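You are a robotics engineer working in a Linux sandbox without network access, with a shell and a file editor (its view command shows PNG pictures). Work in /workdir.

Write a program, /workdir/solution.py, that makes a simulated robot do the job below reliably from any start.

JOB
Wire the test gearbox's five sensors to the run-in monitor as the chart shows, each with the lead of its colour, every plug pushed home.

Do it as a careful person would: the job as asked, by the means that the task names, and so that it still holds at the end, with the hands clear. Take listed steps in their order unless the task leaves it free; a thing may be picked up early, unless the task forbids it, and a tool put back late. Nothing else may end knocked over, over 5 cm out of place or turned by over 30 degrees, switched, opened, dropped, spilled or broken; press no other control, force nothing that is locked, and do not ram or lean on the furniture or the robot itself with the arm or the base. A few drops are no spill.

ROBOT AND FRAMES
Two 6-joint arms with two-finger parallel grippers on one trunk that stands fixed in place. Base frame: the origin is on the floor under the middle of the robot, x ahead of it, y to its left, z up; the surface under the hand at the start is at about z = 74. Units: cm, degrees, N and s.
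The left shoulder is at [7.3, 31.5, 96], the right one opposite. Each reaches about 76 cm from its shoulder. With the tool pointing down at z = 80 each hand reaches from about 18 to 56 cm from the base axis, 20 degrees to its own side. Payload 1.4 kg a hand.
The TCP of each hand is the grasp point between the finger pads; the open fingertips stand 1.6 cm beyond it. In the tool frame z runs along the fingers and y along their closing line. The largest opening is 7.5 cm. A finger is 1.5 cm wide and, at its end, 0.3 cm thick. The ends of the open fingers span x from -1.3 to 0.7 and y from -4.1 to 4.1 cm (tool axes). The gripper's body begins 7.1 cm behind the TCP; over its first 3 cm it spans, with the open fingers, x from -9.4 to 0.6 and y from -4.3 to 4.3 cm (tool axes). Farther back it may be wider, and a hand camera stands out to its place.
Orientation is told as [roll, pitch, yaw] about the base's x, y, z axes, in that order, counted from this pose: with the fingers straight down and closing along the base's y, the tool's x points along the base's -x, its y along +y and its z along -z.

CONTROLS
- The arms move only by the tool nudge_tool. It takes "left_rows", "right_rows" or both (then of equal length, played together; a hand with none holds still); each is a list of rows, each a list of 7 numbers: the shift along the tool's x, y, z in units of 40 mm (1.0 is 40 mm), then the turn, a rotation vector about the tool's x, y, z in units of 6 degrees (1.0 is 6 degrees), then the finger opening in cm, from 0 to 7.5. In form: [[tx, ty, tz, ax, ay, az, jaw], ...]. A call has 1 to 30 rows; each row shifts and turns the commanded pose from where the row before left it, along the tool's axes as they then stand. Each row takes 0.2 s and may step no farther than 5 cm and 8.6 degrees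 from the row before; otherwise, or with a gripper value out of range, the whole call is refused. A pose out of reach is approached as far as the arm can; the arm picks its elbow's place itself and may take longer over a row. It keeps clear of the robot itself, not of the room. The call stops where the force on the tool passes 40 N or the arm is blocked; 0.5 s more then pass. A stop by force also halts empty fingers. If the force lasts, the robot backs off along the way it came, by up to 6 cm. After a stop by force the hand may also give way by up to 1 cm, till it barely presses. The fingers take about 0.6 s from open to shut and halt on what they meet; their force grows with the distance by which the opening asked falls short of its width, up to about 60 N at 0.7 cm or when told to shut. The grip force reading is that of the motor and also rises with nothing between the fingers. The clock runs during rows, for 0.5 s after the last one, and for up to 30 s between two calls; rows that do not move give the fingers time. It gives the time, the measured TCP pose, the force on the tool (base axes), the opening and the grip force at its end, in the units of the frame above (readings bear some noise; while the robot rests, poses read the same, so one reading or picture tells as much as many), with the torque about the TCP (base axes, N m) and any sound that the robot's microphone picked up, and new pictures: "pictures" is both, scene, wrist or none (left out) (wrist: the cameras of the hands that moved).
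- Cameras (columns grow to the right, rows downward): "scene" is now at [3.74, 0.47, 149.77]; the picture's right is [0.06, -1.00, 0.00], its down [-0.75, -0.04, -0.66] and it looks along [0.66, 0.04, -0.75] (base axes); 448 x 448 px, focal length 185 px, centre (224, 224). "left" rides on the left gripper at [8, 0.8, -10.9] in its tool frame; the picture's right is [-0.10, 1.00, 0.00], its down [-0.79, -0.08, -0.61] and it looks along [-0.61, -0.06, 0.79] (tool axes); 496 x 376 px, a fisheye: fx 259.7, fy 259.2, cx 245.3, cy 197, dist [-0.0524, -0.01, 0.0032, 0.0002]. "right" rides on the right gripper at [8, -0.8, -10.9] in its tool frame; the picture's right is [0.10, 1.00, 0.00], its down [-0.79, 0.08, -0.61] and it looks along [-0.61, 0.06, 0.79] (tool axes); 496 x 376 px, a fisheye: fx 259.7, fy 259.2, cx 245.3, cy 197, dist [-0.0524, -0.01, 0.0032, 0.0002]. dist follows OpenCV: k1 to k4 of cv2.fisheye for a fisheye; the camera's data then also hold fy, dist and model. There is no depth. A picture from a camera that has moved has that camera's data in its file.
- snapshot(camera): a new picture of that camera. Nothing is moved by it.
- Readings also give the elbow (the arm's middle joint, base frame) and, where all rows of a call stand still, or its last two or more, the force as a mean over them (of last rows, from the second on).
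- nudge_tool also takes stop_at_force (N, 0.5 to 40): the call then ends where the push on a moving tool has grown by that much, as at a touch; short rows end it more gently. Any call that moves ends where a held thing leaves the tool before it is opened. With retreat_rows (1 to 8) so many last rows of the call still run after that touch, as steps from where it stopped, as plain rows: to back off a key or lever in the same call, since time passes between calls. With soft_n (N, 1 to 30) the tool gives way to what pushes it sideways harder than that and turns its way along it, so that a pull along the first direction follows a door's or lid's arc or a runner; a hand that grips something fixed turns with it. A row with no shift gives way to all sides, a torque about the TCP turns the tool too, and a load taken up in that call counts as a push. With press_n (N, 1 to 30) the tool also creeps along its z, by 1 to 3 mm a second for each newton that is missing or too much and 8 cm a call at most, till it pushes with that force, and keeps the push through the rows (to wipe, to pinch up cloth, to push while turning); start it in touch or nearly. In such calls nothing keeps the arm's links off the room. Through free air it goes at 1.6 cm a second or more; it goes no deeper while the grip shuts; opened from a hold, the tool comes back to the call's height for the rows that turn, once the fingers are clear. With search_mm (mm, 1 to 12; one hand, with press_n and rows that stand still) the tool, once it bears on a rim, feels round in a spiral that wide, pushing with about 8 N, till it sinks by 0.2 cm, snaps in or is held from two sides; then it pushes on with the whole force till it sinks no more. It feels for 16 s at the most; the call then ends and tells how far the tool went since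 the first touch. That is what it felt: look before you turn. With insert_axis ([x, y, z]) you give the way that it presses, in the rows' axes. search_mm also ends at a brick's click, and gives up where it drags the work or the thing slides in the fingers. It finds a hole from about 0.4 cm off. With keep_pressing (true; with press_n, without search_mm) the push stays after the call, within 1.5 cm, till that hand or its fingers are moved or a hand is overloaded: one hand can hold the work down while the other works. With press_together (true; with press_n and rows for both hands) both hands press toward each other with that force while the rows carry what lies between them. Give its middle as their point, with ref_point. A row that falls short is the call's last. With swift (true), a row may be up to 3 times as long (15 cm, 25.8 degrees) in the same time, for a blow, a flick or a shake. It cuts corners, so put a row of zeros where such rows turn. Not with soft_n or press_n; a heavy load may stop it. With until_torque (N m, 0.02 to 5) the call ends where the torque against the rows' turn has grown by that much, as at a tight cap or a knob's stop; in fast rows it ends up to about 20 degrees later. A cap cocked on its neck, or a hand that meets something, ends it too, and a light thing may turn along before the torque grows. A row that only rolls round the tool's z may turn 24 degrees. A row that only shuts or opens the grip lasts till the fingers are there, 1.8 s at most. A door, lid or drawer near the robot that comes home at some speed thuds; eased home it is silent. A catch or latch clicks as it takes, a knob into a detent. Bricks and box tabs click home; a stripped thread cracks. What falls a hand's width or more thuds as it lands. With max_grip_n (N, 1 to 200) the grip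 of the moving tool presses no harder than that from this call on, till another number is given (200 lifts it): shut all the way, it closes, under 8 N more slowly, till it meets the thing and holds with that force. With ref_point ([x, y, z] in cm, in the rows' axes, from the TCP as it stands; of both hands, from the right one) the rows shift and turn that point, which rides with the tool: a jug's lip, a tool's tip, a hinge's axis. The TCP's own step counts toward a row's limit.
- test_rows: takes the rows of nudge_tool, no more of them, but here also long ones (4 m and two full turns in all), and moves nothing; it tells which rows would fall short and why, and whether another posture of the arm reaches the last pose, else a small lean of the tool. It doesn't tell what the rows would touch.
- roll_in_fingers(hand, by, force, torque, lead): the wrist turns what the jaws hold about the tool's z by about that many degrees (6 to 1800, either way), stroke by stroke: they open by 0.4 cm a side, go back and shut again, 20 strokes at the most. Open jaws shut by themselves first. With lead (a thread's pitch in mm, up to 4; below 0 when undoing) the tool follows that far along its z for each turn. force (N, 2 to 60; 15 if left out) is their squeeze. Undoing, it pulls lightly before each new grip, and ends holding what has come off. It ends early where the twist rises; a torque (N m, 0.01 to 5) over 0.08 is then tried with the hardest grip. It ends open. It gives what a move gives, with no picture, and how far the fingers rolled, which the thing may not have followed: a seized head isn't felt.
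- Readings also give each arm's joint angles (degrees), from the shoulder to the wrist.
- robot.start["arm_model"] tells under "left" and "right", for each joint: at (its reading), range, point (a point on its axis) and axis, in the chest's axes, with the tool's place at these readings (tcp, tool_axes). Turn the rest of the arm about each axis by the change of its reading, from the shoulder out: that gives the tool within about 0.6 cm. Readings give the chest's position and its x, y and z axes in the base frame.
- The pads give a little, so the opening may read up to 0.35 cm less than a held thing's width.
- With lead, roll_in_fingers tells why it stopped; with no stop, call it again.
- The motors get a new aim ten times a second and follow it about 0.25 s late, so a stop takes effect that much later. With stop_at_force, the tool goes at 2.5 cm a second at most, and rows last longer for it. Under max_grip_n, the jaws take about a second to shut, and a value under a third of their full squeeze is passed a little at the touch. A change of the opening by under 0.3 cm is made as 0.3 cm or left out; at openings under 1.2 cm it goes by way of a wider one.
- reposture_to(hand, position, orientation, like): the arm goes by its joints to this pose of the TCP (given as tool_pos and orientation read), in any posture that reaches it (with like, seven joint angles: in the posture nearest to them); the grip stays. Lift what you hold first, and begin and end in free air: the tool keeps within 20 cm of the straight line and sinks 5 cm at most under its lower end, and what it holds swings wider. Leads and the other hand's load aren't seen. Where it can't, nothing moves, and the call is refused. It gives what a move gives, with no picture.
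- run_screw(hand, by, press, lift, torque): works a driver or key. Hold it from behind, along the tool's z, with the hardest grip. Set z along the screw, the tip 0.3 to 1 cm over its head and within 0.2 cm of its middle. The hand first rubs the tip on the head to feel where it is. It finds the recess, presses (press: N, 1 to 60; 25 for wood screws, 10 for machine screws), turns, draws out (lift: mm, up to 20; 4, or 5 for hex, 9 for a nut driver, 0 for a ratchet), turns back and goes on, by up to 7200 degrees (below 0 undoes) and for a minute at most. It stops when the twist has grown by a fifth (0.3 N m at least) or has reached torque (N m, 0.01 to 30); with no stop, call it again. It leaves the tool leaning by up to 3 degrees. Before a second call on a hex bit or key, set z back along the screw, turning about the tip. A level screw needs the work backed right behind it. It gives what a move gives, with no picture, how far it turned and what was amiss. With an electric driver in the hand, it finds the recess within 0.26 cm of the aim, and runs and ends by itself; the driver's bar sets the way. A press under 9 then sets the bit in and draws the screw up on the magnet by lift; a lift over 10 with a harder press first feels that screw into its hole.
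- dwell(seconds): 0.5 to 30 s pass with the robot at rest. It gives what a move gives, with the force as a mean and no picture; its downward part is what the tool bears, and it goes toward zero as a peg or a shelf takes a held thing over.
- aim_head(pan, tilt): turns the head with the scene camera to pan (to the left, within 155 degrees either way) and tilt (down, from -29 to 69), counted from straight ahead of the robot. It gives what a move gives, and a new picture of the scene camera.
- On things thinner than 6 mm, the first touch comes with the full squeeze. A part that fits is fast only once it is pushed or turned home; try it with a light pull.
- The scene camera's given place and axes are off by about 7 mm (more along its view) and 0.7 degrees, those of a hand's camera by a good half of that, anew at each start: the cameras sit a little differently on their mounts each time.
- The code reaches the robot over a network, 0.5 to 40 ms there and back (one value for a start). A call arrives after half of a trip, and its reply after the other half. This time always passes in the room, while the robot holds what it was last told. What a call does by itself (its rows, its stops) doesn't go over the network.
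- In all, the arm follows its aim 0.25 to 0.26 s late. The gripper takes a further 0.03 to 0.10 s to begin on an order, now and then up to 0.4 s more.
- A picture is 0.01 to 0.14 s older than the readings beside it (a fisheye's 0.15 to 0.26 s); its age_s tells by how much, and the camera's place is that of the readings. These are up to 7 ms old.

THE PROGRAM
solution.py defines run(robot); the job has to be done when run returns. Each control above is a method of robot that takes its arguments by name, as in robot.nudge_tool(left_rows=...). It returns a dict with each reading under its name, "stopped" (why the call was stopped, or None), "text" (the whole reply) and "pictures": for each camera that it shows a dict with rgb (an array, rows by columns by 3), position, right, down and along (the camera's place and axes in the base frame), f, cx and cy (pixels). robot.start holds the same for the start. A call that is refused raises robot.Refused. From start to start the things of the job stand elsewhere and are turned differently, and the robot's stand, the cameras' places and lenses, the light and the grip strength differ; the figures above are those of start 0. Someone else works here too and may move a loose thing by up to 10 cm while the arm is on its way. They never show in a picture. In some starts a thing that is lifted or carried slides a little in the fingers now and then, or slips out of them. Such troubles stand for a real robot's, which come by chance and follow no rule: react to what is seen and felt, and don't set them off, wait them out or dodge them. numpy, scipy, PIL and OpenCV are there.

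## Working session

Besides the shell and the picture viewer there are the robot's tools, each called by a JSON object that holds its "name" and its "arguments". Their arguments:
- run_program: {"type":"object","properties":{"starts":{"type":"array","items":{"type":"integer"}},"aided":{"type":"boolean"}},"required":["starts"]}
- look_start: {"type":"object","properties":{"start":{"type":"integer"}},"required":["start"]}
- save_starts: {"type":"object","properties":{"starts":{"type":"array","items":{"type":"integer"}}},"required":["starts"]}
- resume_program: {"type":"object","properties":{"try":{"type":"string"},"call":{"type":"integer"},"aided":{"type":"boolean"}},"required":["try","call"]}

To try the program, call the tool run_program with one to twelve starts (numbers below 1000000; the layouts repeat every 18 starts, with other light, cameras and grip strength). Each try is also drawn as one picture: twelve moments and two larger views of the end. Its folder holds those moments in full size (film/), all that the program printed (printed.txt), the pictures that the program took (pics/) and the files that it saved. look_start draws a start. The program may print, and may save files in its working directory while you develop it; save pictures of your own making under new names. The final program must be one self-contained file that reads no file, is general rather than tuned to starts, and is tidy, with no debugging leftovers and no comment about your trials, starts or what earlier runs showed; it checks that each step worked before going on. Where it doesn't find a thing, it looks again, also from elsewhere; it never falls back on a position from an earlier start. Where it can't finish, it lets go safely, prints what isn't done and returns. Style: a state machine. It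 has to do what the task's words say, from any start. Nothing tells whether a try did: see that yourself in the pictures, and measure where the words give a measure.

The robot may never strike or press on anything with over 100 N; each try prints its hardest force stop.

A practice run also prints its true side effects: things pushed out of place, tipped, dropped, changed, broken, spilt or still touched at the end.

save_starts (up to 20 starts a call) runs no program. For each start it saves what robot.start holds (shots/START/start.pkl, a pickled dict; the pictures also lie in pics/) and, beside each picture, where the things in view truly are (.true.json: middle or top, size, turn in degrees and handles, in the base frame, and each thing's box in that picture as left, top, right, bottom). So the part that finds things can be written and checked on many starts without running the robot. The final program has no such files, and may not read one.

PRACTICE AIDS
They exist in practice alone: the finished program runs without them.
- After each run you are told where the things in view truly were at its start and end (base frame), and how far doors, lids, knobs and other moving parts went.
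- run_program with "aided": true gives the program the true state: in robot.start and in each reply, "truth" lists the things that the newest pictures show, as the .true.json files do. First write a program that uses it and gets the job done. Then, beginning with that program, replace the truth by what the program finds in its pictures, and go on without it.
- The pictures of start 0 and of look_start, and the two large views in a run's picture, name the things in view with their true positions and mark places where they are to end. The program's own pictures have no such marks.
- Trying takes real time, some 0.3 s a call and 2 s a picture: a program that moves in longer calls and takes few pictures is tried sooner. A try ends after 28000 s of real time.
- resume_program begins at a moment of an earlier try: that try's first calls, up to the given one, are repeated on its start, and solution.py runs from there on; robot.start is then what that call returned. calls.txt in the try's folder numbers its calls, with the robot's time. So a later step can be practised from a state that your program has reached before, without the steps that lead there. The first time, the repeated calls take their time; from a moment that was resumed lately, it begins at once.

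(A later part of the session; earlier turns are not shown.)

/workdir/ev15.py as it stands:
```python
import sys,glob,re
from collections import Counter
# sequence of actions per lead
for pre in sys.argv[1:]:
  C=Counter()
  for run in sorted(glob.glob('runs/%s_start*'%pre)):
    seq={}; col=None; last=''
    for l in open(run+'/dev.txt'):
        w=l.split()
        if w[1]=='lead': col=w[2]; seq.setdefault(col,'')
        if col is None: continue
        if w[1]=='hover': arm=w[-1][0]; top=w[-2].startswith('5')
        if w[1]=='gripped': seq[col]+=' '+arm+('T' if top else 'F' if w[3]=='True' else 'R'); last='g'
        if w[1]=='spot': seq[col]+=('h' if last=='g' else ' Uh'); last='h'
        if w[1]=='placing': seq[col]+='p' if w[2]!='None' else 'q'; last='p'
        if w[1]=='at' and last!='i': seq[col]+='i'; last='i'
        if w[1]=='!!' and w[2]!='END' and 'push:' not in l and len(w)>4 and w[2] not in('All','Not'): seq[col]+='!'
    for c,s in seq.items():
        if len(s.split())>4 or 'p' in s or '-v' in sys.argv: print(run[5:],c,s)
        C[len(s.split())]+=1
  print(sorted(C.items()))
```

{"name": "run_program", "arguments": {"starts": [37,39,41,42,46,47,45,48,50,51,52,53], "aided": true}}

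```text
start 37: the program ran to its end; ended at 1245 s after 521 calls; force stops 1, the hardest at 40 N; side effects: none; picture: runs/046_start37/film.png
truly, at the start (base frame, cm): yellow lead middle [53.6, -40.5, 74.4]; yellow plug middle [38.2, -31.1, 74.7], turned -113.0 degrees; yellow plug middle [36.2, -35.6, 74.7], turned -110.0 degrees; red lead middle [59.6, 42.7, 74.4]; red plug middle [42.9, 50.0, 74.7], turned -108.0 degrees; red plug middle [42.0, 45.3, 74.7], turned -106.0 degrees; blue lead middle [65.0, -46.9, 74.3]; blue plug middle [47.2, -47.5, 74.7], turned -89.0 degrees; blue plug middle [47.6, -51.4, 74.7], turned -81.0 degrees; green lead middle [57.9, 34.9, 75.2]; green plug middle [42.4, 33.5, 74.7], turned -102.0 degrees; green plug middle [41.4, 28.8, 74.7], turned -103.0 degrees; white lead middle [51.8, 47.1, 74.3]; white plug middle [35.2, 54.1, 74.7], turned -105.0 degrees; white plug middle [33.9, 49.5, 74.7], turned -105.0 degrees
truly, at the end (base frame, cm): yellow lead middle [34.8, 7.2, 76.6]; yellow plug middle [48.0, 27.8, 79.0], turned 114.0 degrees; yellow plug middle [48.0, -13.4, 79.0], turned -90.0 degrees; red lead middle [32.3, 7.6, 76.8]; red plug middle [48.0, -8.2, 79.0], turned -90.0 degrees; red plug middle [48.0, 22.6, 79.0], turned 90.0 degrees; blue lead middle [33.2, -0.6, 76.5]; blue plug middle [48.0, 17.2, 79.0], turned -90.0 degrees; blue plug middle [48.0, -18.6, 79.0], turned -37.0 degrees; green lead middle [31.7, 6.9, 75.1]; green plug middle [48.0, 11.6, 79.0], turned -90.0 degrees; green plug middle [48.0, -3.0, 79.0], turned -90.0 degrees; white lead middle [34.4, -9.1, 77.0]; white plug middle [48.0, -23.8, 79.0], turned -90.0 degrees; white plug middle [48.0, 6.0, 79.0],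 turned 90.0 degrees
364 white, push: stopped in row 23 (left hand): the force on the tool passed its limit at 40 N (the readings are f
521 All five leads are wired as the chart shows.
521 END None 10 {'yellow': 1, 'red': 1, 'blue': 1, 'green': 1, 'white': 0, None: 0} 521 calls 2026 s 65 cpu

start 39: the program ran to its end; ended at 1150 s after 511 calls; force stops 0; side effects: rig green lead a on the floor; rig green lead b on the floor; picture: runs/046_start39/film.png
truly, at the start (base frame, cm): yellow lead middle [49.0, -31.2, 80.9]; yellow plug middle [35.9, -34.3, 74.7], turned -66.0 degrees; yellow plug middle [37.8, -38.7, 74.7], turned -66.0 degrees; red lead middle [53.1, 35.0, 74.4]; red plug middle [38.1, 44.3, 74.7], turned -115.0 degrees; red plug middle [35.4, 40.1, 74.7], turned -111.0 degrees; blue lead middle [56.3, -44.3, 74.3]; blue plug middle [38.6, -47.8, 74.7], turned -71.0 degrees; blue plug middle [40.1, -52.4, 74.7], turned -71.0 degrees; green lead middle [64.4, 36.9, 74.4]; green plug middle [46.4, 36.9, 74.8], turned -88.0 degrees; green plug middle [47.0, 32.2, 74.7], turned -86.0 degrees; white lead middle [64.8, 44.0, 74.4]; white plug middle [49.7, 52.5, 74.7], turned -110.0 degrees; white plug middle [46.6, 48.4, 74.7], turned -110.0 degrees
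truly, at the end (base frame, cm): yellow lead middle [36.2, 2.9, 76.5]; yellow plug middle [48.0, -18.4, 79.0], turned -104.0 degrees; yellow plug middle [48.0, 22.8, 79.0], turned 89.0 degrees; red lead middle [32.6, 3.4, 76.2]; red plug middle [48.0, 17.6, 79.0], turned -90.0 degrees; red plug middle [48.0, -13.2, 79.0], turned 90.0 degrees; blue lead middle [33.0, -5.3, 76.7]; blue plug middle [48.0, -23.6, 79.0], turned 140.0 degrees; blue plug middle [48.0, 12.2, 79.0], turned 90.0 degrees; white lead middle [32.4, -13.9, 75.7]; white plug middle [48.0, 1.0, 79.0], turned -90.0 degrees; white plug middle [48.0, -28.8, 79.0], turned 68.0 degrees
155 white, lay_out: a pose is out of reach
157 white, lay_out: stopped in row 14 (left hand): the arm was blocked; the commanded pose is now the measured one
270 red, take_plug: the fingers shut to 2.87 cm, so not on the plug alone
511 Not done: the green lead is not home in OUTPUT; the green lead is not home in CH 1
511 END None 8 {'yellow': 1, 'red': 1, 'blue': 0, 'green': 20, 'white': 5, None: 0} 511 calls 1715 s 64 cpu

start 41: the program ran to its end; ended at 1475 s after 653 calls; force stops 2, the hardest at 40 N; side effects: none; picture: runs/046_start41/film.png
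truly, at the start (base frame, cm): yellow lead middle [49.9, -25.3, 81.1]; yellow plug middle [36.6, -24.0, 74.7], turned -84.0 degrees; yellow plug middle [37.2, -28.7, 74.7], turned -84.0 degrees; red lead middle [58.9, 47.5, 74.3]; red plug middle [40.9, 48.4, 74.7], turned -86.0 degrees; red plug middle [41.3, 43.6, 74.7], turned -86.0 degrees; blue lead middle [61.3, -41.9, 74.3]; blue plug middle [43.3, -43.3, 74.7], turned -78.0 degrees; blue plug middle [44.4, -48.0, 74.7], turned -78.0 degrees; green lead middle [48.7, 33.3, 74.3]; green plug middle [38.1, 29.1, 74.7], turned -120.0 degrees; green plug middle [35.7, 24.9, 74.7], turned -120.0 degrees; white lead middle [57.9, 56.2, 74.3]; white plug middle [40.0, 58.8, 74.7], turned -91.0 degrees; white plug middle [40.0, 54.0, 74.7], turned -91.0 degrees
truly, at the end (base frame, cm): yellow lead middle [35.3, 8.6, 76.5]; yellow plug middle [47.9, -13.4, 79.0], turned -91.0 degrees; yellow plug middle [48.0, 27.8, 79.0], turned 139.0 degrees; red lead middle [32.5, 6.4, 76.9]; red plug middle [48.0, 22.6, 79.0], turned 91.0 degrees; red plug middle [48.0, -8.2, 79.0], turned 90.0 degrees; blue lead middle [36.4, -2.4, 78.2]; blue plug middle [48.0, 17.2, 79.0], turned 90.0 degrees; blue plug middle [48.0, -18.6, 79.0], turned -90.0 degrees; green lead middle [40.5, 6.8, 76.8]; green plug middle [48.0, -3.0, 79.0], turned -90.0 degrees; green plug middle [48.0, 11.6, 79.0], turned -90.0 degrees; white lead middle [35.1, -8.3, 77.0]; white plug middle [48.0, -23.8, 79.0], turned -90.0 degrees; white plug middle [48.0, 6.0, 79.0], turned 90.0 degrees
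169 yellow, lay_out: the plug slipped out
226 yellow, push: stopped in row 9 (left hand): the force on the tool passed its limit at 40 N (the readings are f
272 blue, take_plug: the fingers shut to 2.89 cm, so not on the plug alone
347 white, take_plug: the fingers shut to 3.02 cm, so not on the plug alone
355 white, take_plug: the plug does not lie as it was seen
363 white, take_plug: the plug does not lie as it was seen
371 white, take_plug: the plug does not lie as it was seen
431 white, push: stopped in row 25 (left hand): the force on the tool passed its limit at 40 N (the readings are f
653 All five leads are wired as the chart shows.
653 END None 10 {'yellow': 3, 'red': 2, 'blue': 1, 'green': 2, 'white': 4, None: 0} 653 calls 2479 s 79 cpu

start 42: the program ran to its end; ended at 1350 s after 567 calls; force stops 2, the hardest at 40 N; side effects: none; picture: runs/046_start42/film.png
truly, at the start (base frame, cm): yellow lead middle [49.3, -33.5, 74.3]; yellow plug middle [35.8, -21.6, 74.7], turned -124.0 degrees; yellow plug middle [33.1, -25.6, 74.7], turned -124.0 degrees; red lead middle [63.5, 52.0, 74.4]; red plug middle [46.2, 48.9, 74.7], turned -66.0 degrees; red plug middle [46.6, 45.5, 74.7], turned -76.0 degrees; blue lead middle [62.5, -33.7, 74.3]; blue plug middle [47.8, -42.9, 74.7], turned -59.0 degrees; blue plug middle [50.3, -47.0, 74.7], turned -59.0 degrees; green lead middle [55.3, 35.6, 74.3]; green plug middle [40.3, 35.5, 74.7], turned -116.0 degrees; green plug middle [38.2, 31.2, 74.7], turned -116.0 degrees; white lead middle [52.4, 49.5, 74.3]; white plug middle [34.4, 51.4, 74.7], turned -87.0 degrees; white plug middle [34.6, 46.6, 74.7], turned -88.0 degrees
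truly, at the end (base frame, cm): yellow lead middle [36.7, 6.8, 77.6]; yellow plug middle [48.0, -13.4, 79.0], turned -90.0 degrees; yellow plug middle [48.0, 27.8, 79.0], turned -90.0 degrees; red lead middle [32.7, 8.9, 76.6]; red plug middle [48.0, 22.6, 79.0], turned -127.0 degrees; red plug middle [48.0, -8.2, 79.0], turned 63.0 degrees; blue lead middle [33.0, -1.3, 76.6]; blue plug middle [48.0, -18.6, 79.0], turned 77.0 degrees; blue plug middle [48.0, 17.2, 79.0], turned 90.0 degrees; green lead middle [32.0, 8.1, 75.4]; green plug middle [48.0, 11.6, 79.0], turned -90.0 degrees; green plug middle [48.0, -3.0, 79.0], turned -90.0 degrees; white lead middle [35.1, -8.6, 76.2]; white plug middle [48.0, 6.0, 79.0], turned -131.0 degrees; white plug middle [48.0, -23.8, 79.0], turned -82.0 degrees
237 yellow, push: stopped in row 21 (left hand): the force on the tool passed its limit at 40 N (the readings are 
336 white, push: stopped in row 10 (left hand): the force on the tool passed its limit at 40 N (the readings are f
451 blue, take_plug: the fingers shut to 0.09 cm, so not on the plug alone
567 All five leads are wired as the chart shows.
567 END None 10 {'yellow': 1, 'red': 1, 'blue': 2, 'green': 1, 'white': 1, None: 0} 567 calls 2203 s 73 cpu

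start 46: the program ran to its end; ended at 1092 s after 464 calls; force stops 0; side effects: none; picture: runs/046_start46/film.png
truly, at the start (base frame, cm): yellow lead middle [58.0, -28.0, 74.7]; yellow plug middle [42.4, -22.8, 74.7], turned -77.0 degrees; yellow plug middle [43.5, -27.5, 74.7], turned -77.0 degrees; red lead middle [63.1, 52.7, 74.4]; red plug middle [45.3, 55.9, 74.7], turned -98.0 degrees; red plug middle [45.3, 51.0, 74.7], turned -91.0 degrees; blue lead middle [57.9, -33.3, 74.5]; blue plug middle [41.3, -40.3, 74.7], turned -59.0 degrees; blue plug middle [43.7, -44.4, 74.7], turned -60.0 degrees; green lead middle [56.0, 42.2, 74.3]; green plug middle [41.2, 38.5, 74.7], turned -96.0 degrees; green plug middle [41.7, 33.1, 74.7], turned -92.0 degrees; white lead middle [54.3, 55.9, 74.3]; white plug middle [36.6, 59.8, 74.7], turned -94.0 degrees; white plug middle [36.4, 54.9, 74.7], turned -94.0 degrees
truly, at the end (base frame, cm): yellow lead middle [37.2, 14.1, 76.5]; yellow plug middle [48.0, -8.4, 79.0], turned 90.0 degrees; yellow plug middle [48.0, 32.8, 79.0], turned 89.0 degrees; red lead middle [35.5, 13.1, 77.1]; red plug middle [48.0, -3.2, 79.0], turned -90.0 degrees; red plug middle [48.0, 27.6, 79.0], turned -90.0 degrees; blue lead middle [33.2, 5.3, 75.8]; blue plug middle [48.0, -13.6, 79.0], turned 90.0 degrees; blue plug middle [48.0, 22.2, 79.0], turned 90.0 degrees; green lead middle [33.9, 6.9, 76.3]; green plug middle [48.0, 16.6, 79.0], turned -90.0 degrees; green plug middle [48.0, 2.0, 79.0], turned 90.0 degrees; white lead middle [35.5, -3.9, 76.8]; white plug middle [48.0, -18.8, 79.0], turned 90.0 degrees; white plug middle [48.0, 11.0, 79.0], turned 90.0 degrees
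464 All five leads are wired as the chart shows.
464 END None 10 {'yellow': 1, 'red': 1, 'blue': 0, 'green': 1, 'white': 0, None: 0} 464 calls 1770 s 62 cpu

start 47: the program ran to its end; ended at 1136 s after 481 calls; force stops 1, the hardest at 40 N; side effects: none; picture: runs/046_start47/film.png
truly, at the start (base frame, cm): yellow lead middle [56.5, -35.5, 74.3]; yellow plug middle [38.5, -33.7, 74.7], turned -88.0 degrees; yellow plug middle [38.7, -38.5, 74.7], turned -88.0 degrees; red lead middle [50.9, 46.9, 74.3]; red plug middle [33.7, 51.1, 74.7], turned -96.0 degrees; red plug middle [32.6, 46.3, 74.7], turned -95.0 degrees; blue lead middle [56.7, -52.9, 74.3]; blue plug middle [40.6, -44.8, 74.7], turned -109.0 degrees; blue plug middle [39.1, -49.3, 74.7], turned -109.0 degrees; green lead middle [51.2, 36.2, 74.3]; green plug middle [33.6, 36.0, 74.7], turned -90.0 degrees; green plug middle [33.6, 31.2, 74.7], turned -90.0 degrees; white lead middle [65.1, 50.1, 74.3]; white plug middle [48.3, 57.7, 74.7], turned -109.0 degrees; white plug middle [48.2, 54.4, 74.7], turned -109.0 degrees
truly, at the end (base frame, cm): yellow lead middle [34.5, 7.2, 76.5]; yellow plug middle [48.0, 27.8, 79.0], turned 160.0 degrees; yellow plug middle [48.0, -13.4, 79.0], turned -90.0 degrees; red lead middle [32.3, 7.5, 75.7]; red plug middle [48.0, -8.2, 79.0], turned 90.0 degrees; red plug middle [48.0, 22.6, 79.0], turned 90.0 degrees; blue lead middle [33.2, -0.8, 76.9]; blue plug middle [48.0, 17.2, 79.0], turned 90.0 degrees; blue plug middle [48.0, -18.6, 79.0], turned -90.0 degrees; green lead middle [31.1, 5.4, 75.1]; green plug middle [48.0, 11.6, 79.0], turned -90.0 degrees; green plug middle [48.0, -3.0, 79.0], turned -90.0 degrees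; white lead middle [35.5, -9.1, 77.4]; white plug middle [48.0, -23.8, 79.0], turned 90.0 degrees; white plug middle [48.0, 6.0, 79.0], turned 90.0 degrees
339 white, push: stopped in row 18 (left hand): the force on the tool passed its limit at 40 N (the readings are f
378 blue, lay_out: a pose is out of reach
481 All five leads are wired as the chart shows.
481 END None 10 {'yellow': 1, 'red': 0, 'blue': 3, 'green': 1, 'white': 0, None: 0} 481 calls 1836 s 57 cpu

start 45: the program ran to its end; ended at 1170 s after 495 calls; force stops 1, the hardest at 40 N; side effects: none; picture: runs/046_start45/film.png
truly, at the start (base frame, cm): yellow lead middle [60.3, -34.1, 74.3]; yellow plug middle [43.2, -31.2, 74.7], turned -56.0 degrees; yellow plug middle [46.0, -33.9, 74.7], turned -61.0 degrees; red lead middle [64.2, 37.6, 74.3]; red plug middle [49.9, 48.5, 74.7], turned -119.0 degrees; red plug middle [47.5, 44.4, 74.7], turned -120.0 degrees; blue lead middle [58.9, -43.7, 74.3]; blue plug middle [40.9, -43.6, 74.7], turned -83.0 degrees; blue plug middle [41.5, -48.4, 74.7], turned -83.0 degrees; green lead middle [58.5, 33.2, 75.0]; green plug middle [42.2, 34.1, 74.7], turned -105.0 degrees; green plug middle [40.9, 29.5, 74.7], turned -105.0 degrees; white lead middle [56.1, 45.5, 74.4]; white plug middle [42.4, 57.2, 74.7], turned -124.0 degrees; white plug middle [39.7, 53.2, 74.7], turned -122.0 degrees
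truly, at the end (base frame, cm): yellow lead middle [35.8, 6.5, 76.9]; yellow plug middle [48.0, 27.8, 79.0], turned 124.0 degrees; yellow plug middle [48.0, -13.4, 79.0], turned -90.0 degrees; red lead middle [33.1, 10.1, 78.1]; red plug middle [48.0, -8.2, 79.0], turned -98.0 degrees; red plug middle [48.0, 22.6, 79.0], turned 90.0 degrees; blue lead middle [33.1, -0.6, 77.2]; blue plug middle [48.0, 17.2, 79.0], turned 90.0 degrees; blue plug middle [48.0, -18.6, 79.0], turned -90.0 degrees; green lead middle [34.8, 8.3, 75.8]; green plug middle [48.0, 11.6, 79.0], turned 90.0 degrees; green plug middle [48.0, -3.0, 79.0], turned -90.0 degrees; white lead middle [34.3, -9.1, 76.7]; white plug middle [48.0, -23.8, 79.0], turned -90.0 degrees; white plug middle [48.0, 6.0, 79.0], turned 90.0 degrees
275 white, push: stopped in row 16 (left hand): the force on the tool passed its limit at 40 N (the readings are f
394 blue, lay_out: a pose is out of reach
495 All five leads are wired as the chart shows.
495 END None 10 {'yellow': 1, 'red': 1, 'blue': 3, 'green': 1, 'white': 0, None: 0} 495 calls 1970 s 58 cpu

start 48: the program ran to its end; ended at 1083 s after 469 calls; force stops 1, the hardest at 40 N; side effects: none; picture: runs/046_start48/film.png
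truly, at the start (base frame, cm): yellow lead middle [64.2, -44.1, 74.3]; yellow plug middle [50.4, -32.5, 74.7], turned -123.0 degrees; yellow plug middle [47.8, -36.5, 74.7], turned -123.0 degrees; red lead middle [55.0, 44.0, 74.3]; red plug middle [38.3, 50.6, 74.7], turned -104.0 degrees; red plug middle [37.1, 45.9, 74.7], turned -104.0 degrees; blue lead middle [55.7, -35.1, 74.6]; blue plug middle [39.1, -40.8, 74.7], turned -66.0 degrees; blue plug middle [41.1, -45.2, 74.7], turned -66.0 degrees; green lead middle [49.5, 35.0, 74.4]; green plug middle [39.8, 28.4, 74.7], turned -106.0 degrees; green plug middle [38.4, 23.8, 74.7], turned -106.0 degrees; white lead middle [53.3, 57.3, 74.3]; white plug middle [35.6, 61.0, 74.7], turned -94.0 degrees; white plug middle [35.3, 56.3, 74.7], turned -94.0 degrees
truly, at the end (base frame, cm): yellow lead middle [34.4, 7.0, 76.8]; yellow plug middle [48.0, 27.8, 79.0], turned -163.0 degrees; yellow plug middle [48.0, -13.4, 79.0], turned -32.0 degrees; red lead middle [32.4, 7.9, 76.0]; red plug middle [48.0, -8.2, 79.0], turned 90.0 degrees; red plug middle [48.0, 22.6, 79.0], turned 90.0 degrees; blue lead middle [32.8, -1.2, 76.9]; blue plug middle [48.0, -18.6, 79.0], turned 90.0 degrees; blue plug middle [48.0, 17.2, 79.0], turned 90.0 degrees; green lead middle [32.8, 1.1, 76.0]; green plug middle [48.0, -3.0, 79.0], turned -90.0 degrees; green plug middle [48.0, 11.6, 79.0], turned 90.0 degrees; white lead middle [34.4, -9.0, 77.2]; white plug middle [48.0, -23.8, 79.0], turned -90.0 degrees; white plug middle [48.0, 6.0, 79.0], turned 90.0 degrees
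288 white, take_plug: no clear way for the hand
354 white, push: stopped in row 23 (left hand): the force on the tool passed its limit at 40 N (the readings are f
469 All five leads are wired as the chart shows.
469 END None 10 {'yellow': 1, 'red': 0, 'blue': 0, 'green': 1, 'white': 1, None: 0} 469 calls 1725 s 61 cpu

start 50: the program ran to its end; ended at 1108 s after 479 calls; force stops 1, the hardest at 40 N; side effects: none; picture: runs/046_start50/film.png
truly, at the start (base frame, cm): yellow lead middle [54.5, -38.2, 74.3]; yellow plug middle [38.2, -30.6, 74.7], turned -107.0 degrees; yellow plug middle [36.7, -35.2, 74.7], turned -107.0 degrees; red lead middle [64.6, 36.4, 74.3]; red plug middle [50.5, 47.6, 74.7], turned -121.0 degrees; red plug middle [48.0, 43.5, 74.7], turned -121.0 degrees; blue lead middle [62.8, -38.6, 74.3]; blue plug middle [46.9, -43.7, 74.7], turned -69.0 degrees; blue plug middle [48.7, -48.2, 74.7], turned -69.0 degrees; green lead middle [55.5, 35.3, 75.1]; green plug middle [40.5, 31.2, 74.7], turned -95.0 degrees; green plug middle [40.1, 26.4, 74.7], turned -95.0 degrees; white lead middle [51.2, 47.3, 74.3]; white plug middle [35.8, 56.7, 74.7], turned -114.0 degrees; white plug middle [33.9, 52.3, 74.7], turned -114.0 degrees
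truly, at the end (base frame, cm): yellow lead middle [34.6, 7.3, 76.2]; yellow plug middle [48.0, -13.4, 79.0], turned 90.0 degrees; yellow plug middle [48.0, 27.8, 79.0], turned 90.0 degrees; red lead middle [32.4, 8.1, 76.6]; red plug middle [48.0, 22.6, 79.0], turned -90.0 degrees; red plug middle [48.0, -8.2, 79.0], turned -90.0 degrees; blue lead middle [33.1, -1.4, 76.1]; blue plug middle [48.0, -18.6, 79.0], turned 90.0 degrees; blue plug middle [48.0, 17.2, 79.0], turned 90.0 degrees; green lead middle [35.1, 8.2, 76.0]; green plug middle [48.0, 11.6, 79.0], turned 90.0 degrees; green plug middle [48.0, -3.0, 79.0], turned -90.0 degrees; white lead middle [34.7, -8.9, 76.3]; white plug middle [48.0, 6.0, 79.0], turned 90.0 degrees; white plug middle [48.0, -23.8, 79.0], turned 90.0 degrees
282 white, push: stopped in row 16 (left hand): the force on the tool passed its limit at 40 N (the readings are f
479 All five leads are wired as the chart shows.
479 END None 10 {'yellow': 1, 'red': 1, 'blue': 0, 'green': 1, 'white': 0, None: 0} 479 calls 1886 s 51 cpu

start 51: the program ran to its end; ended at 1240 s after 511 calls; force stops 0; side effects: none; picture: runs/046_start51/film.png
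truly, at the start (base frame, cm): yellow lead middle [52.2, -40.6, 74.3]; yellow plug middle [37.3, -30.4, 74.7], turned -117.0 degrees; yellow plug middle [35.2, -34.6, 74.7], turned -117.0 degrees; red lead middle [61.7, 34.3, 74.3]; red plug middle [44.0, 37.6, 74.7], turned -93.0 degrees; red plug middle [43.8, 32.8, 74.7], turned -93.0 degrees; blue lead middle [54.4, -39.0, 74.5]; blue plug middle [36.7, -41.8, 74.7], turned -71.0 degrees; blue plug middle [38.3, -46.4, 74.7], turned -71.0 degrees; green lead middle [52.1, 35.6, 74.8]; green plug middle [36.5, 28.0, 74.7], turned -63.0 degrees; green plug middle [38.7, 23.7, 74.7], turned -63.0 degrees; white lead middle [52.5, 45.6, 74.3]; white plug middle [34.7, 48.4, 74.7], turned -91.0 degrees; white plug middle [34.6, 43.6, 74.7], turned -91.0 degrees
truly, at the end (base frame, cm): yellow lead middle [36.9, 1.4, 76.0]; yellow plug middle [48.0, 22.8, 79.0], turned 90.0 degrees; yellow plug middle [48.0, -18.4, 79.0], turned 102.0 degrees; red lead middle [32.6, 2.7, 76.2]; red plug middle [48.0, -13.2, 79.0], turned -90.0 degrees; red plug middle [48.0, 17.6, 79.0], turned 90.0 degrees; blue lead middle [34.5, -7.7, 77.8]; blue plug middle [48.0, -23.6, 79.0], turned -133.0 degrees; blue plug middle [48.0, 12.2, 79.0], turned -90.0 degrees; green lead middle [38.5, -3.0, 76.2]; green plug middle [48.0, -8.0, 79.0], turned -90.0 degrees; green plug middle [48.0, 6.6, 79.0], turned 90.0 degrees; white lead middle [32.2, -13.5, 75.8]; white plug middle [48.0, -28.8, 79.0], turned 90.0 degrees; white plug middle [47.8, 1.0, 79.0], turned 90.0 degrees
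511 All five leads are wired as the chart shows.
511 END None 10 {'yellow': 1, 'red': 1, 'blue': 1, 'green': 1, 'white': 1, None: 0} 511 calls 2004 s 62 cpu

start 52: the program ran to its end; ended at 1232 s after 512 calls; force stops 1, the hardest at 40 N; side effects: none; picture: runs/046_start52/film.png
truly, at the start (base frame, cm): yellow lead middle [57.2, -27.0, 74.3]; yellow plug middle [39.1, -26.7, 74.7], turned -78.0 degrees; yellow plug middle [40.1, -31.4, 74.7], turned -78.0 degrees; red lead middle [57.2, 60.6, 74.3]; red plug middle [40.9, 52.8, 74.7], turned -57.0 degrees; red plug middle [43.5, 48.8, 74.7], turned -57.0 degrees; blue lead middle [59.7, -35.7, 74.3]; blue plug middle [41.7, -35.5, 74.7], turned -83.0 degrees; blue plug middle [42.3, -40.3, 74.7], turned -83.0 degrees; green lead middle [48.7, 38.8, 74.3]; green plug middle [38.7, 32.8, 74.7], turned -108.0 degrees; green plug middle [37.2, 28.3, 74.7], turned -108.0 degrees; white lead middle [50.8, 58.3, 74.7]; white plug middle [33.6, 60.9, 74.7], turned -98.0 degrees; white plug middle [32.9, 56.1, 74.7], turned -98.0 degrees
truly, at the end (base frame, cm): yellow lead middle [34.4, 11.9, 76.3]; yellow plug middle [48.0, 32.8, 79.0], turned 179.0 degrees; yellow plug middle [48.0, -8.4, 79.0], turned -90.0 degrees; red lead middle [32.4, 11.8, 75.9]; red plug middle [48.0, -3.2, 79.0], turned -101.0 degrees; red plug middle [48.0, 27.6, 79.0], turned 123.0 degrees; blue lead middle [36.3, 3.9, 78.0]; blue plug middle [48.0, -13.6, 79.0], turned -85.0 degrees; blue plug middle [48.0, 22.2, 79.0], turned -90.0 degrees; green lead middle [35.5, 6.7, 76.2]; green plug middle [48.0, 2.0, 79.0], turned -90.0 degrees; green plug middle [48.0, 16.6, 79.0], turned 90.0 degrees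; white lead middle [35.1, -3.3, 77.4]; white plug middle [48.0, 11.0, 79.0], turned 87.0 degrees; white plug middle [48.0, -18.8, 79.0], turned -89.0 degrees
474 blue, push: stopped in row 22 (right hand): the force on the tool passed its limit at 40 N (the readings are f
512 All five leads are wired as the chart shows.
512 END None 10 {'yellow': 1, 'red': 1, 'blue': 1, 'green': 1, 'white': 0, None: 0} 512 calls 2105 s 59 cpu

start 53: the program ran to its end; ended at 1253 s after 561 calls; force stops 1, the hardest at 40 N; side effects: rig blue lead a on the floor; rig blue lead b on the floor; picture: runs/046_start53/film.png
truly, at the start (base frame, cm): yellow lead middle [58.2, -33.1, 74.3]; yellow plug middle [41.2, -34.0, 74.7], turned -40.0 degrees; yellow plug middle [44.5, -35.1, 74.7], turned -47.0 degrees; red lead middle [51.5, 43.3, 74.4]; red plug middle [34.0, 49.6, 74.7], turned -101.0 degrees; red plug middle [34.1, 44.7, 74.7], turned -103.0 degrees; blue lead middle [56.5, -46.3, 74.3]; blue plug middle [38.5, -47.8, 74.7], turned -78.0 degrees; blue plug middle [39.5, -52.5, 74.7], turned -78.0 degrees; green lead middle [52.4, 43.3, 74.4]; green plug middle [36.2, 34.1, 74.7], turned -62.0 degrees; green plug middle [40.0, 31.4, 74.7], turned -54.0 degrees; white lead middle [62.4, 54.2, 74.4]; white plug middle [44.6, 58.1, 74.7], turned -94.0 degrees; white plug middle [44.6, 53.2, 74.7], turned -99.0 degrees
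truly, at the end (base frame, cm): yellow lead middle [38.0, 8.0, 76.9]; yellow plug middle [48.0, 27.8, 79.0], turned 128.0 degrees; yellow plug middle [48.0, -13.4, 79.0], turned -90.0 degrees; red lead middle [32.4, 7.5, 76.7]; red plug middle [48.0, 22.6, 79.0], turned -89.0 degrees; red plug middle [48.0, -8.2, 79.0], turned 90.0 degrees; blue plug middle [31.4, 2.7, 0.7], turned 27.0 degrees; green lead middle [39.0, 5.3, 76.2]; green plug middle [48.0, 11.6, 79.0], turned 90.0 degrees; green plug middle [48.0, -3.0, 79.0], turned -43.0 degrees; white lead middle [34.5, -9.1, 76.7]; white plug middle [48.0, 6.0, 79.0], turned -90.0 degrees; white plug middle [48.0, -23.8, 79.0], turned 90.0 degrees
311 white, push: stopped in row 10 (left hand): the force on the tool passed its limit at 40 N (the readings are f
374 blue, aim: the plug sits askew in the fingers
433 red, take_plug: the fingers shut to 0.0 cm, so not on the plug alone
561 Not done: the blue lead is not home in LAYSHAFT; the blue lead is not home in CH 4
561 END None 8 {'yellow': 1, 'red': 1, 'blue': 22, 'green': 1, 'white': 1, None: 0} 561 calls 2352 s 63 cpu
```

```bash
cd /workdir; python ev15.py 046; awk '$1>=130 && $1<=260' runs/046_start39/dev.txt | grep -v 'rehears\|pushed\|held\|mouth\|entered' | cut -c1-230
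```

```text
046_start39 white  lFh! Uh! Uh rFhi rFi
046_start41 green  lRh lFhi lRp lFi
[(0, 1), (1, 1), (2, 12), (3, 39), (4, 6), (5, 1)]
139 seat 7 [9,8,6,5,4] -0.03 0.97 0.99  T [48.0, -18.4, 79.0]/-216/90 [48.0, 22.8, 79.0]/0/90
139 lead white {red:0.67 blue:0.65 green:1.98 white:-98.04}
143 survey 3.12 56.00 {white:[<49.0,48.2,74.75,160>,<52.0,52.3,74.75,160>]}
146 hover <48.6,47.9,74.75,157> 0.79 -42.00 True 45.00 left
146 above <48.5,48.0,74.56,157> 2.59 1.76 1.00
149 low <48.4,48.2,74.42,156> 1.27 0.97  T [49.7, 52.5, 74.7]/-200/90 [46.6, 48.4, 74.7]/-200/90
150 gripping [-0.09 -0.04  0.11] [-5.3 -0.9  0.6]
151 gripped 1.36 True False
151 spot <39.4,1.7,74.75,83> None 3.94
153 hung 0.58  T [54.9, 55.3, 82.0]/-163/13 [49.6, 54.1, 145.7]/28/161
155 over spot
155 !! white, lay_out: a pose is out of reach
155 spot <39.3,19.7,74.75,83> None 5.00
157 !! white, lay_out: stopped in row 14 (left hand): the arm was blocked; the commanded pose is now the measured one
158 spot <39.3,19.7,74.75,83> None 5.00
160 hung 0.60  T [48.0, 49.0, 81.6]/-142/2 [49.3, 54.3, 145.7]/28/161
162 over spot
163 laid  T [40.8, 25.6, 74.7]/-133/90 [39.1, -5.5, 116.3]/-46/111
166 set down  T [38.9, 26.4, 74.7]/-42/89 [37.5, -19.0, 75.4]/-211/103
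169 survey -10.00 28.00 {white:[<39.1,24.7,74.75,51>]}
174 hover <39.7,26.5,74.75,53> 0.73 0.00 True 45.00 right
177 hover <39.6,26.2,74.75,53> 0.73 0.00 True 45.00 right
177 above <39.0,25.3,75.42,52> 1.61 -3.04 0.98
180 low <38.8,25.2,75.42,52> 3.04 0.88  T [38.9, 26.4, 74.7]/-42/89 [37.5, -19.0, 75.4]/-211/103
182 gripping [-0.03  0.07  0.1 ] [ 0.4  1.5 -0.5]
183 gripped 1.39 True True
183 spot <50.7,-46.3,74.75,-57> 4 1.96
185 hung -0.07  T [41.9, -13.5, 146.1]/-246/163 [41.4, -12.1, 82.1]/-56/16
187 over spot
188 laid  T [43.8, -27.8, 117.3]/-266/114 [48.8, -43.3, 74.8]/-42/87
207 seat 4 [6,5,3,2,1] -2.37 0.90 0.93  T [45.8, 1.0, 78.8]/-187/95 [49.6, -42.6, 74.8]/-151/90
211 seat 4 [3,2,1,5,6] -2.36 0.85 0.88  T [45.8, 1.0, 78.8]/-187/95 [49.6, -42.6, 74.8]/-151/90
228 seat 4 [3,2,1,5,6] 0.02 0.84 0.94  T [48.0, 1.0, 79.0]/-179/90 [49.6, -42.6, 74.8]/-132/90
232 survey 1.02 -38.00 {white:[<49.9,-41.9,74.75,-57>]}
235 hover <49.8,-41.8,74.75,-55> 0.77 18.00 True 45.00 right
235 above <49.9,-41.8,74.71,-54> 4.66 -1.42 0.91
238 low <49.8,-41.8,74.64,-54> 3.44 0.89  T [48.0, 1.0, 79.0]/-179/90 [49.6, -42.6, 74.8]/-132/90
240 gripping [0.04 0.   0.12] [ 0.2 -0.4  1. ]
241 gripped 1.39 True True
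258 seat 9 [8,6] -0.05 0.96 0.96  T [48.0, 1.0, 79.0]/-180/90 [48.0, -28.8, 79.0]/3/90
258 lead red {red:0.68 blue:1.03 green:0.81}
```

```bash
cd /workdir && awk '$1>=335 && $1<=400' runs/046_start53/dev.txt | grep -v 'pushed\|mouth\|entered' | cut -c1-230
```

```text
337 seat 9 [8,6] -0.02 0.91 0.95  T [48.0, 6.0, 79.0]/-180/90 [48.0, -23.8, 79.0]/0/91
337 lead blue {red:1.20 blue:1.19}
340 survey -7.80 -44.99 {blue:[<40.0,-48.4,74.75,-169>,<40.8,-53.1,74.75,-168>]}
343 hover <40.2,-53.3,74.75,-166> 0.83 42.00 True 45.00 right
343 above <40.2,-53.1,74.93,-164> 4.00 0.68 0.99
346 low <40.2,-53.3,74.83,-164> 3.22 0.69  T [38.5, -47.8, 74.7]/-168/90 [39.5, -52.5, 74.8]/-168/90
349 gripping [-0.26  0.11 -0.15] [-2.2  0.8  1.1]
350 gripped 1.40 True True
350 spot <35.5,-35.4,74.75,-90> 2 1.19
352 hung 0.45  T [42.0, -45.0, 82.2]/-213/7 [40.1, -50.2, 146.1]/-31/176
354 over spot
355 laid  T [33.0, -34.3, 74.7]/-158/90 [38.8, -10.7, 116.8]/28/134
357 rehearsed -1.53 [-0.32 -0.88]
360 held [1] 1.38 0.41 [ 0.15 -0.01 -0.15] -3.25 -1.17 [-0.21 -0.78]  T [31.5, -30.4, 74.7]/-61/90 [45.0, 17.1, 78.3]/0/111
361 rehearsed -1.35 [-0.51 -1.06]
364 held [2,1] 1.38 0.54 [ 0.26 -0.03 -0.29] -3.34 -0.88 [-0.54 -1.33]  T [31.5, -30.4, 74.7]/-67/90 [45.0, 16.8, 77.8]/0/111
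365 rehearsed -0.21 [-0.08  0.62]
368 drawn 3.00 -1.42
371 rehearsed -1.37 [-0.14 -0.7 ]
374 held [1] 1.38 0.58 [ 0.02 -0.    0.21] -9.89 -1.24 [-0.34 -0.11]  T [28.6, -25.1, 75.2]/10/99 [44.6, 17.1, 78.1]/0/107
374 !! blue, aim: the plug sits askew in the fingers
375 placing None
378 set down  T [28.8, 39.0, 24.4]/-181/27 [36.8, 16.6, 74.9]/-9/83
381 survey -11.00 -31.95 {}
385 survey -11.00 19.53 {}
389 survey -10.00 -28.00 {}
392 survey -10.00 -44.00 {}
395 survey -10.00 -12.00 {}
398 survey 4.00 -40.00 {}
```

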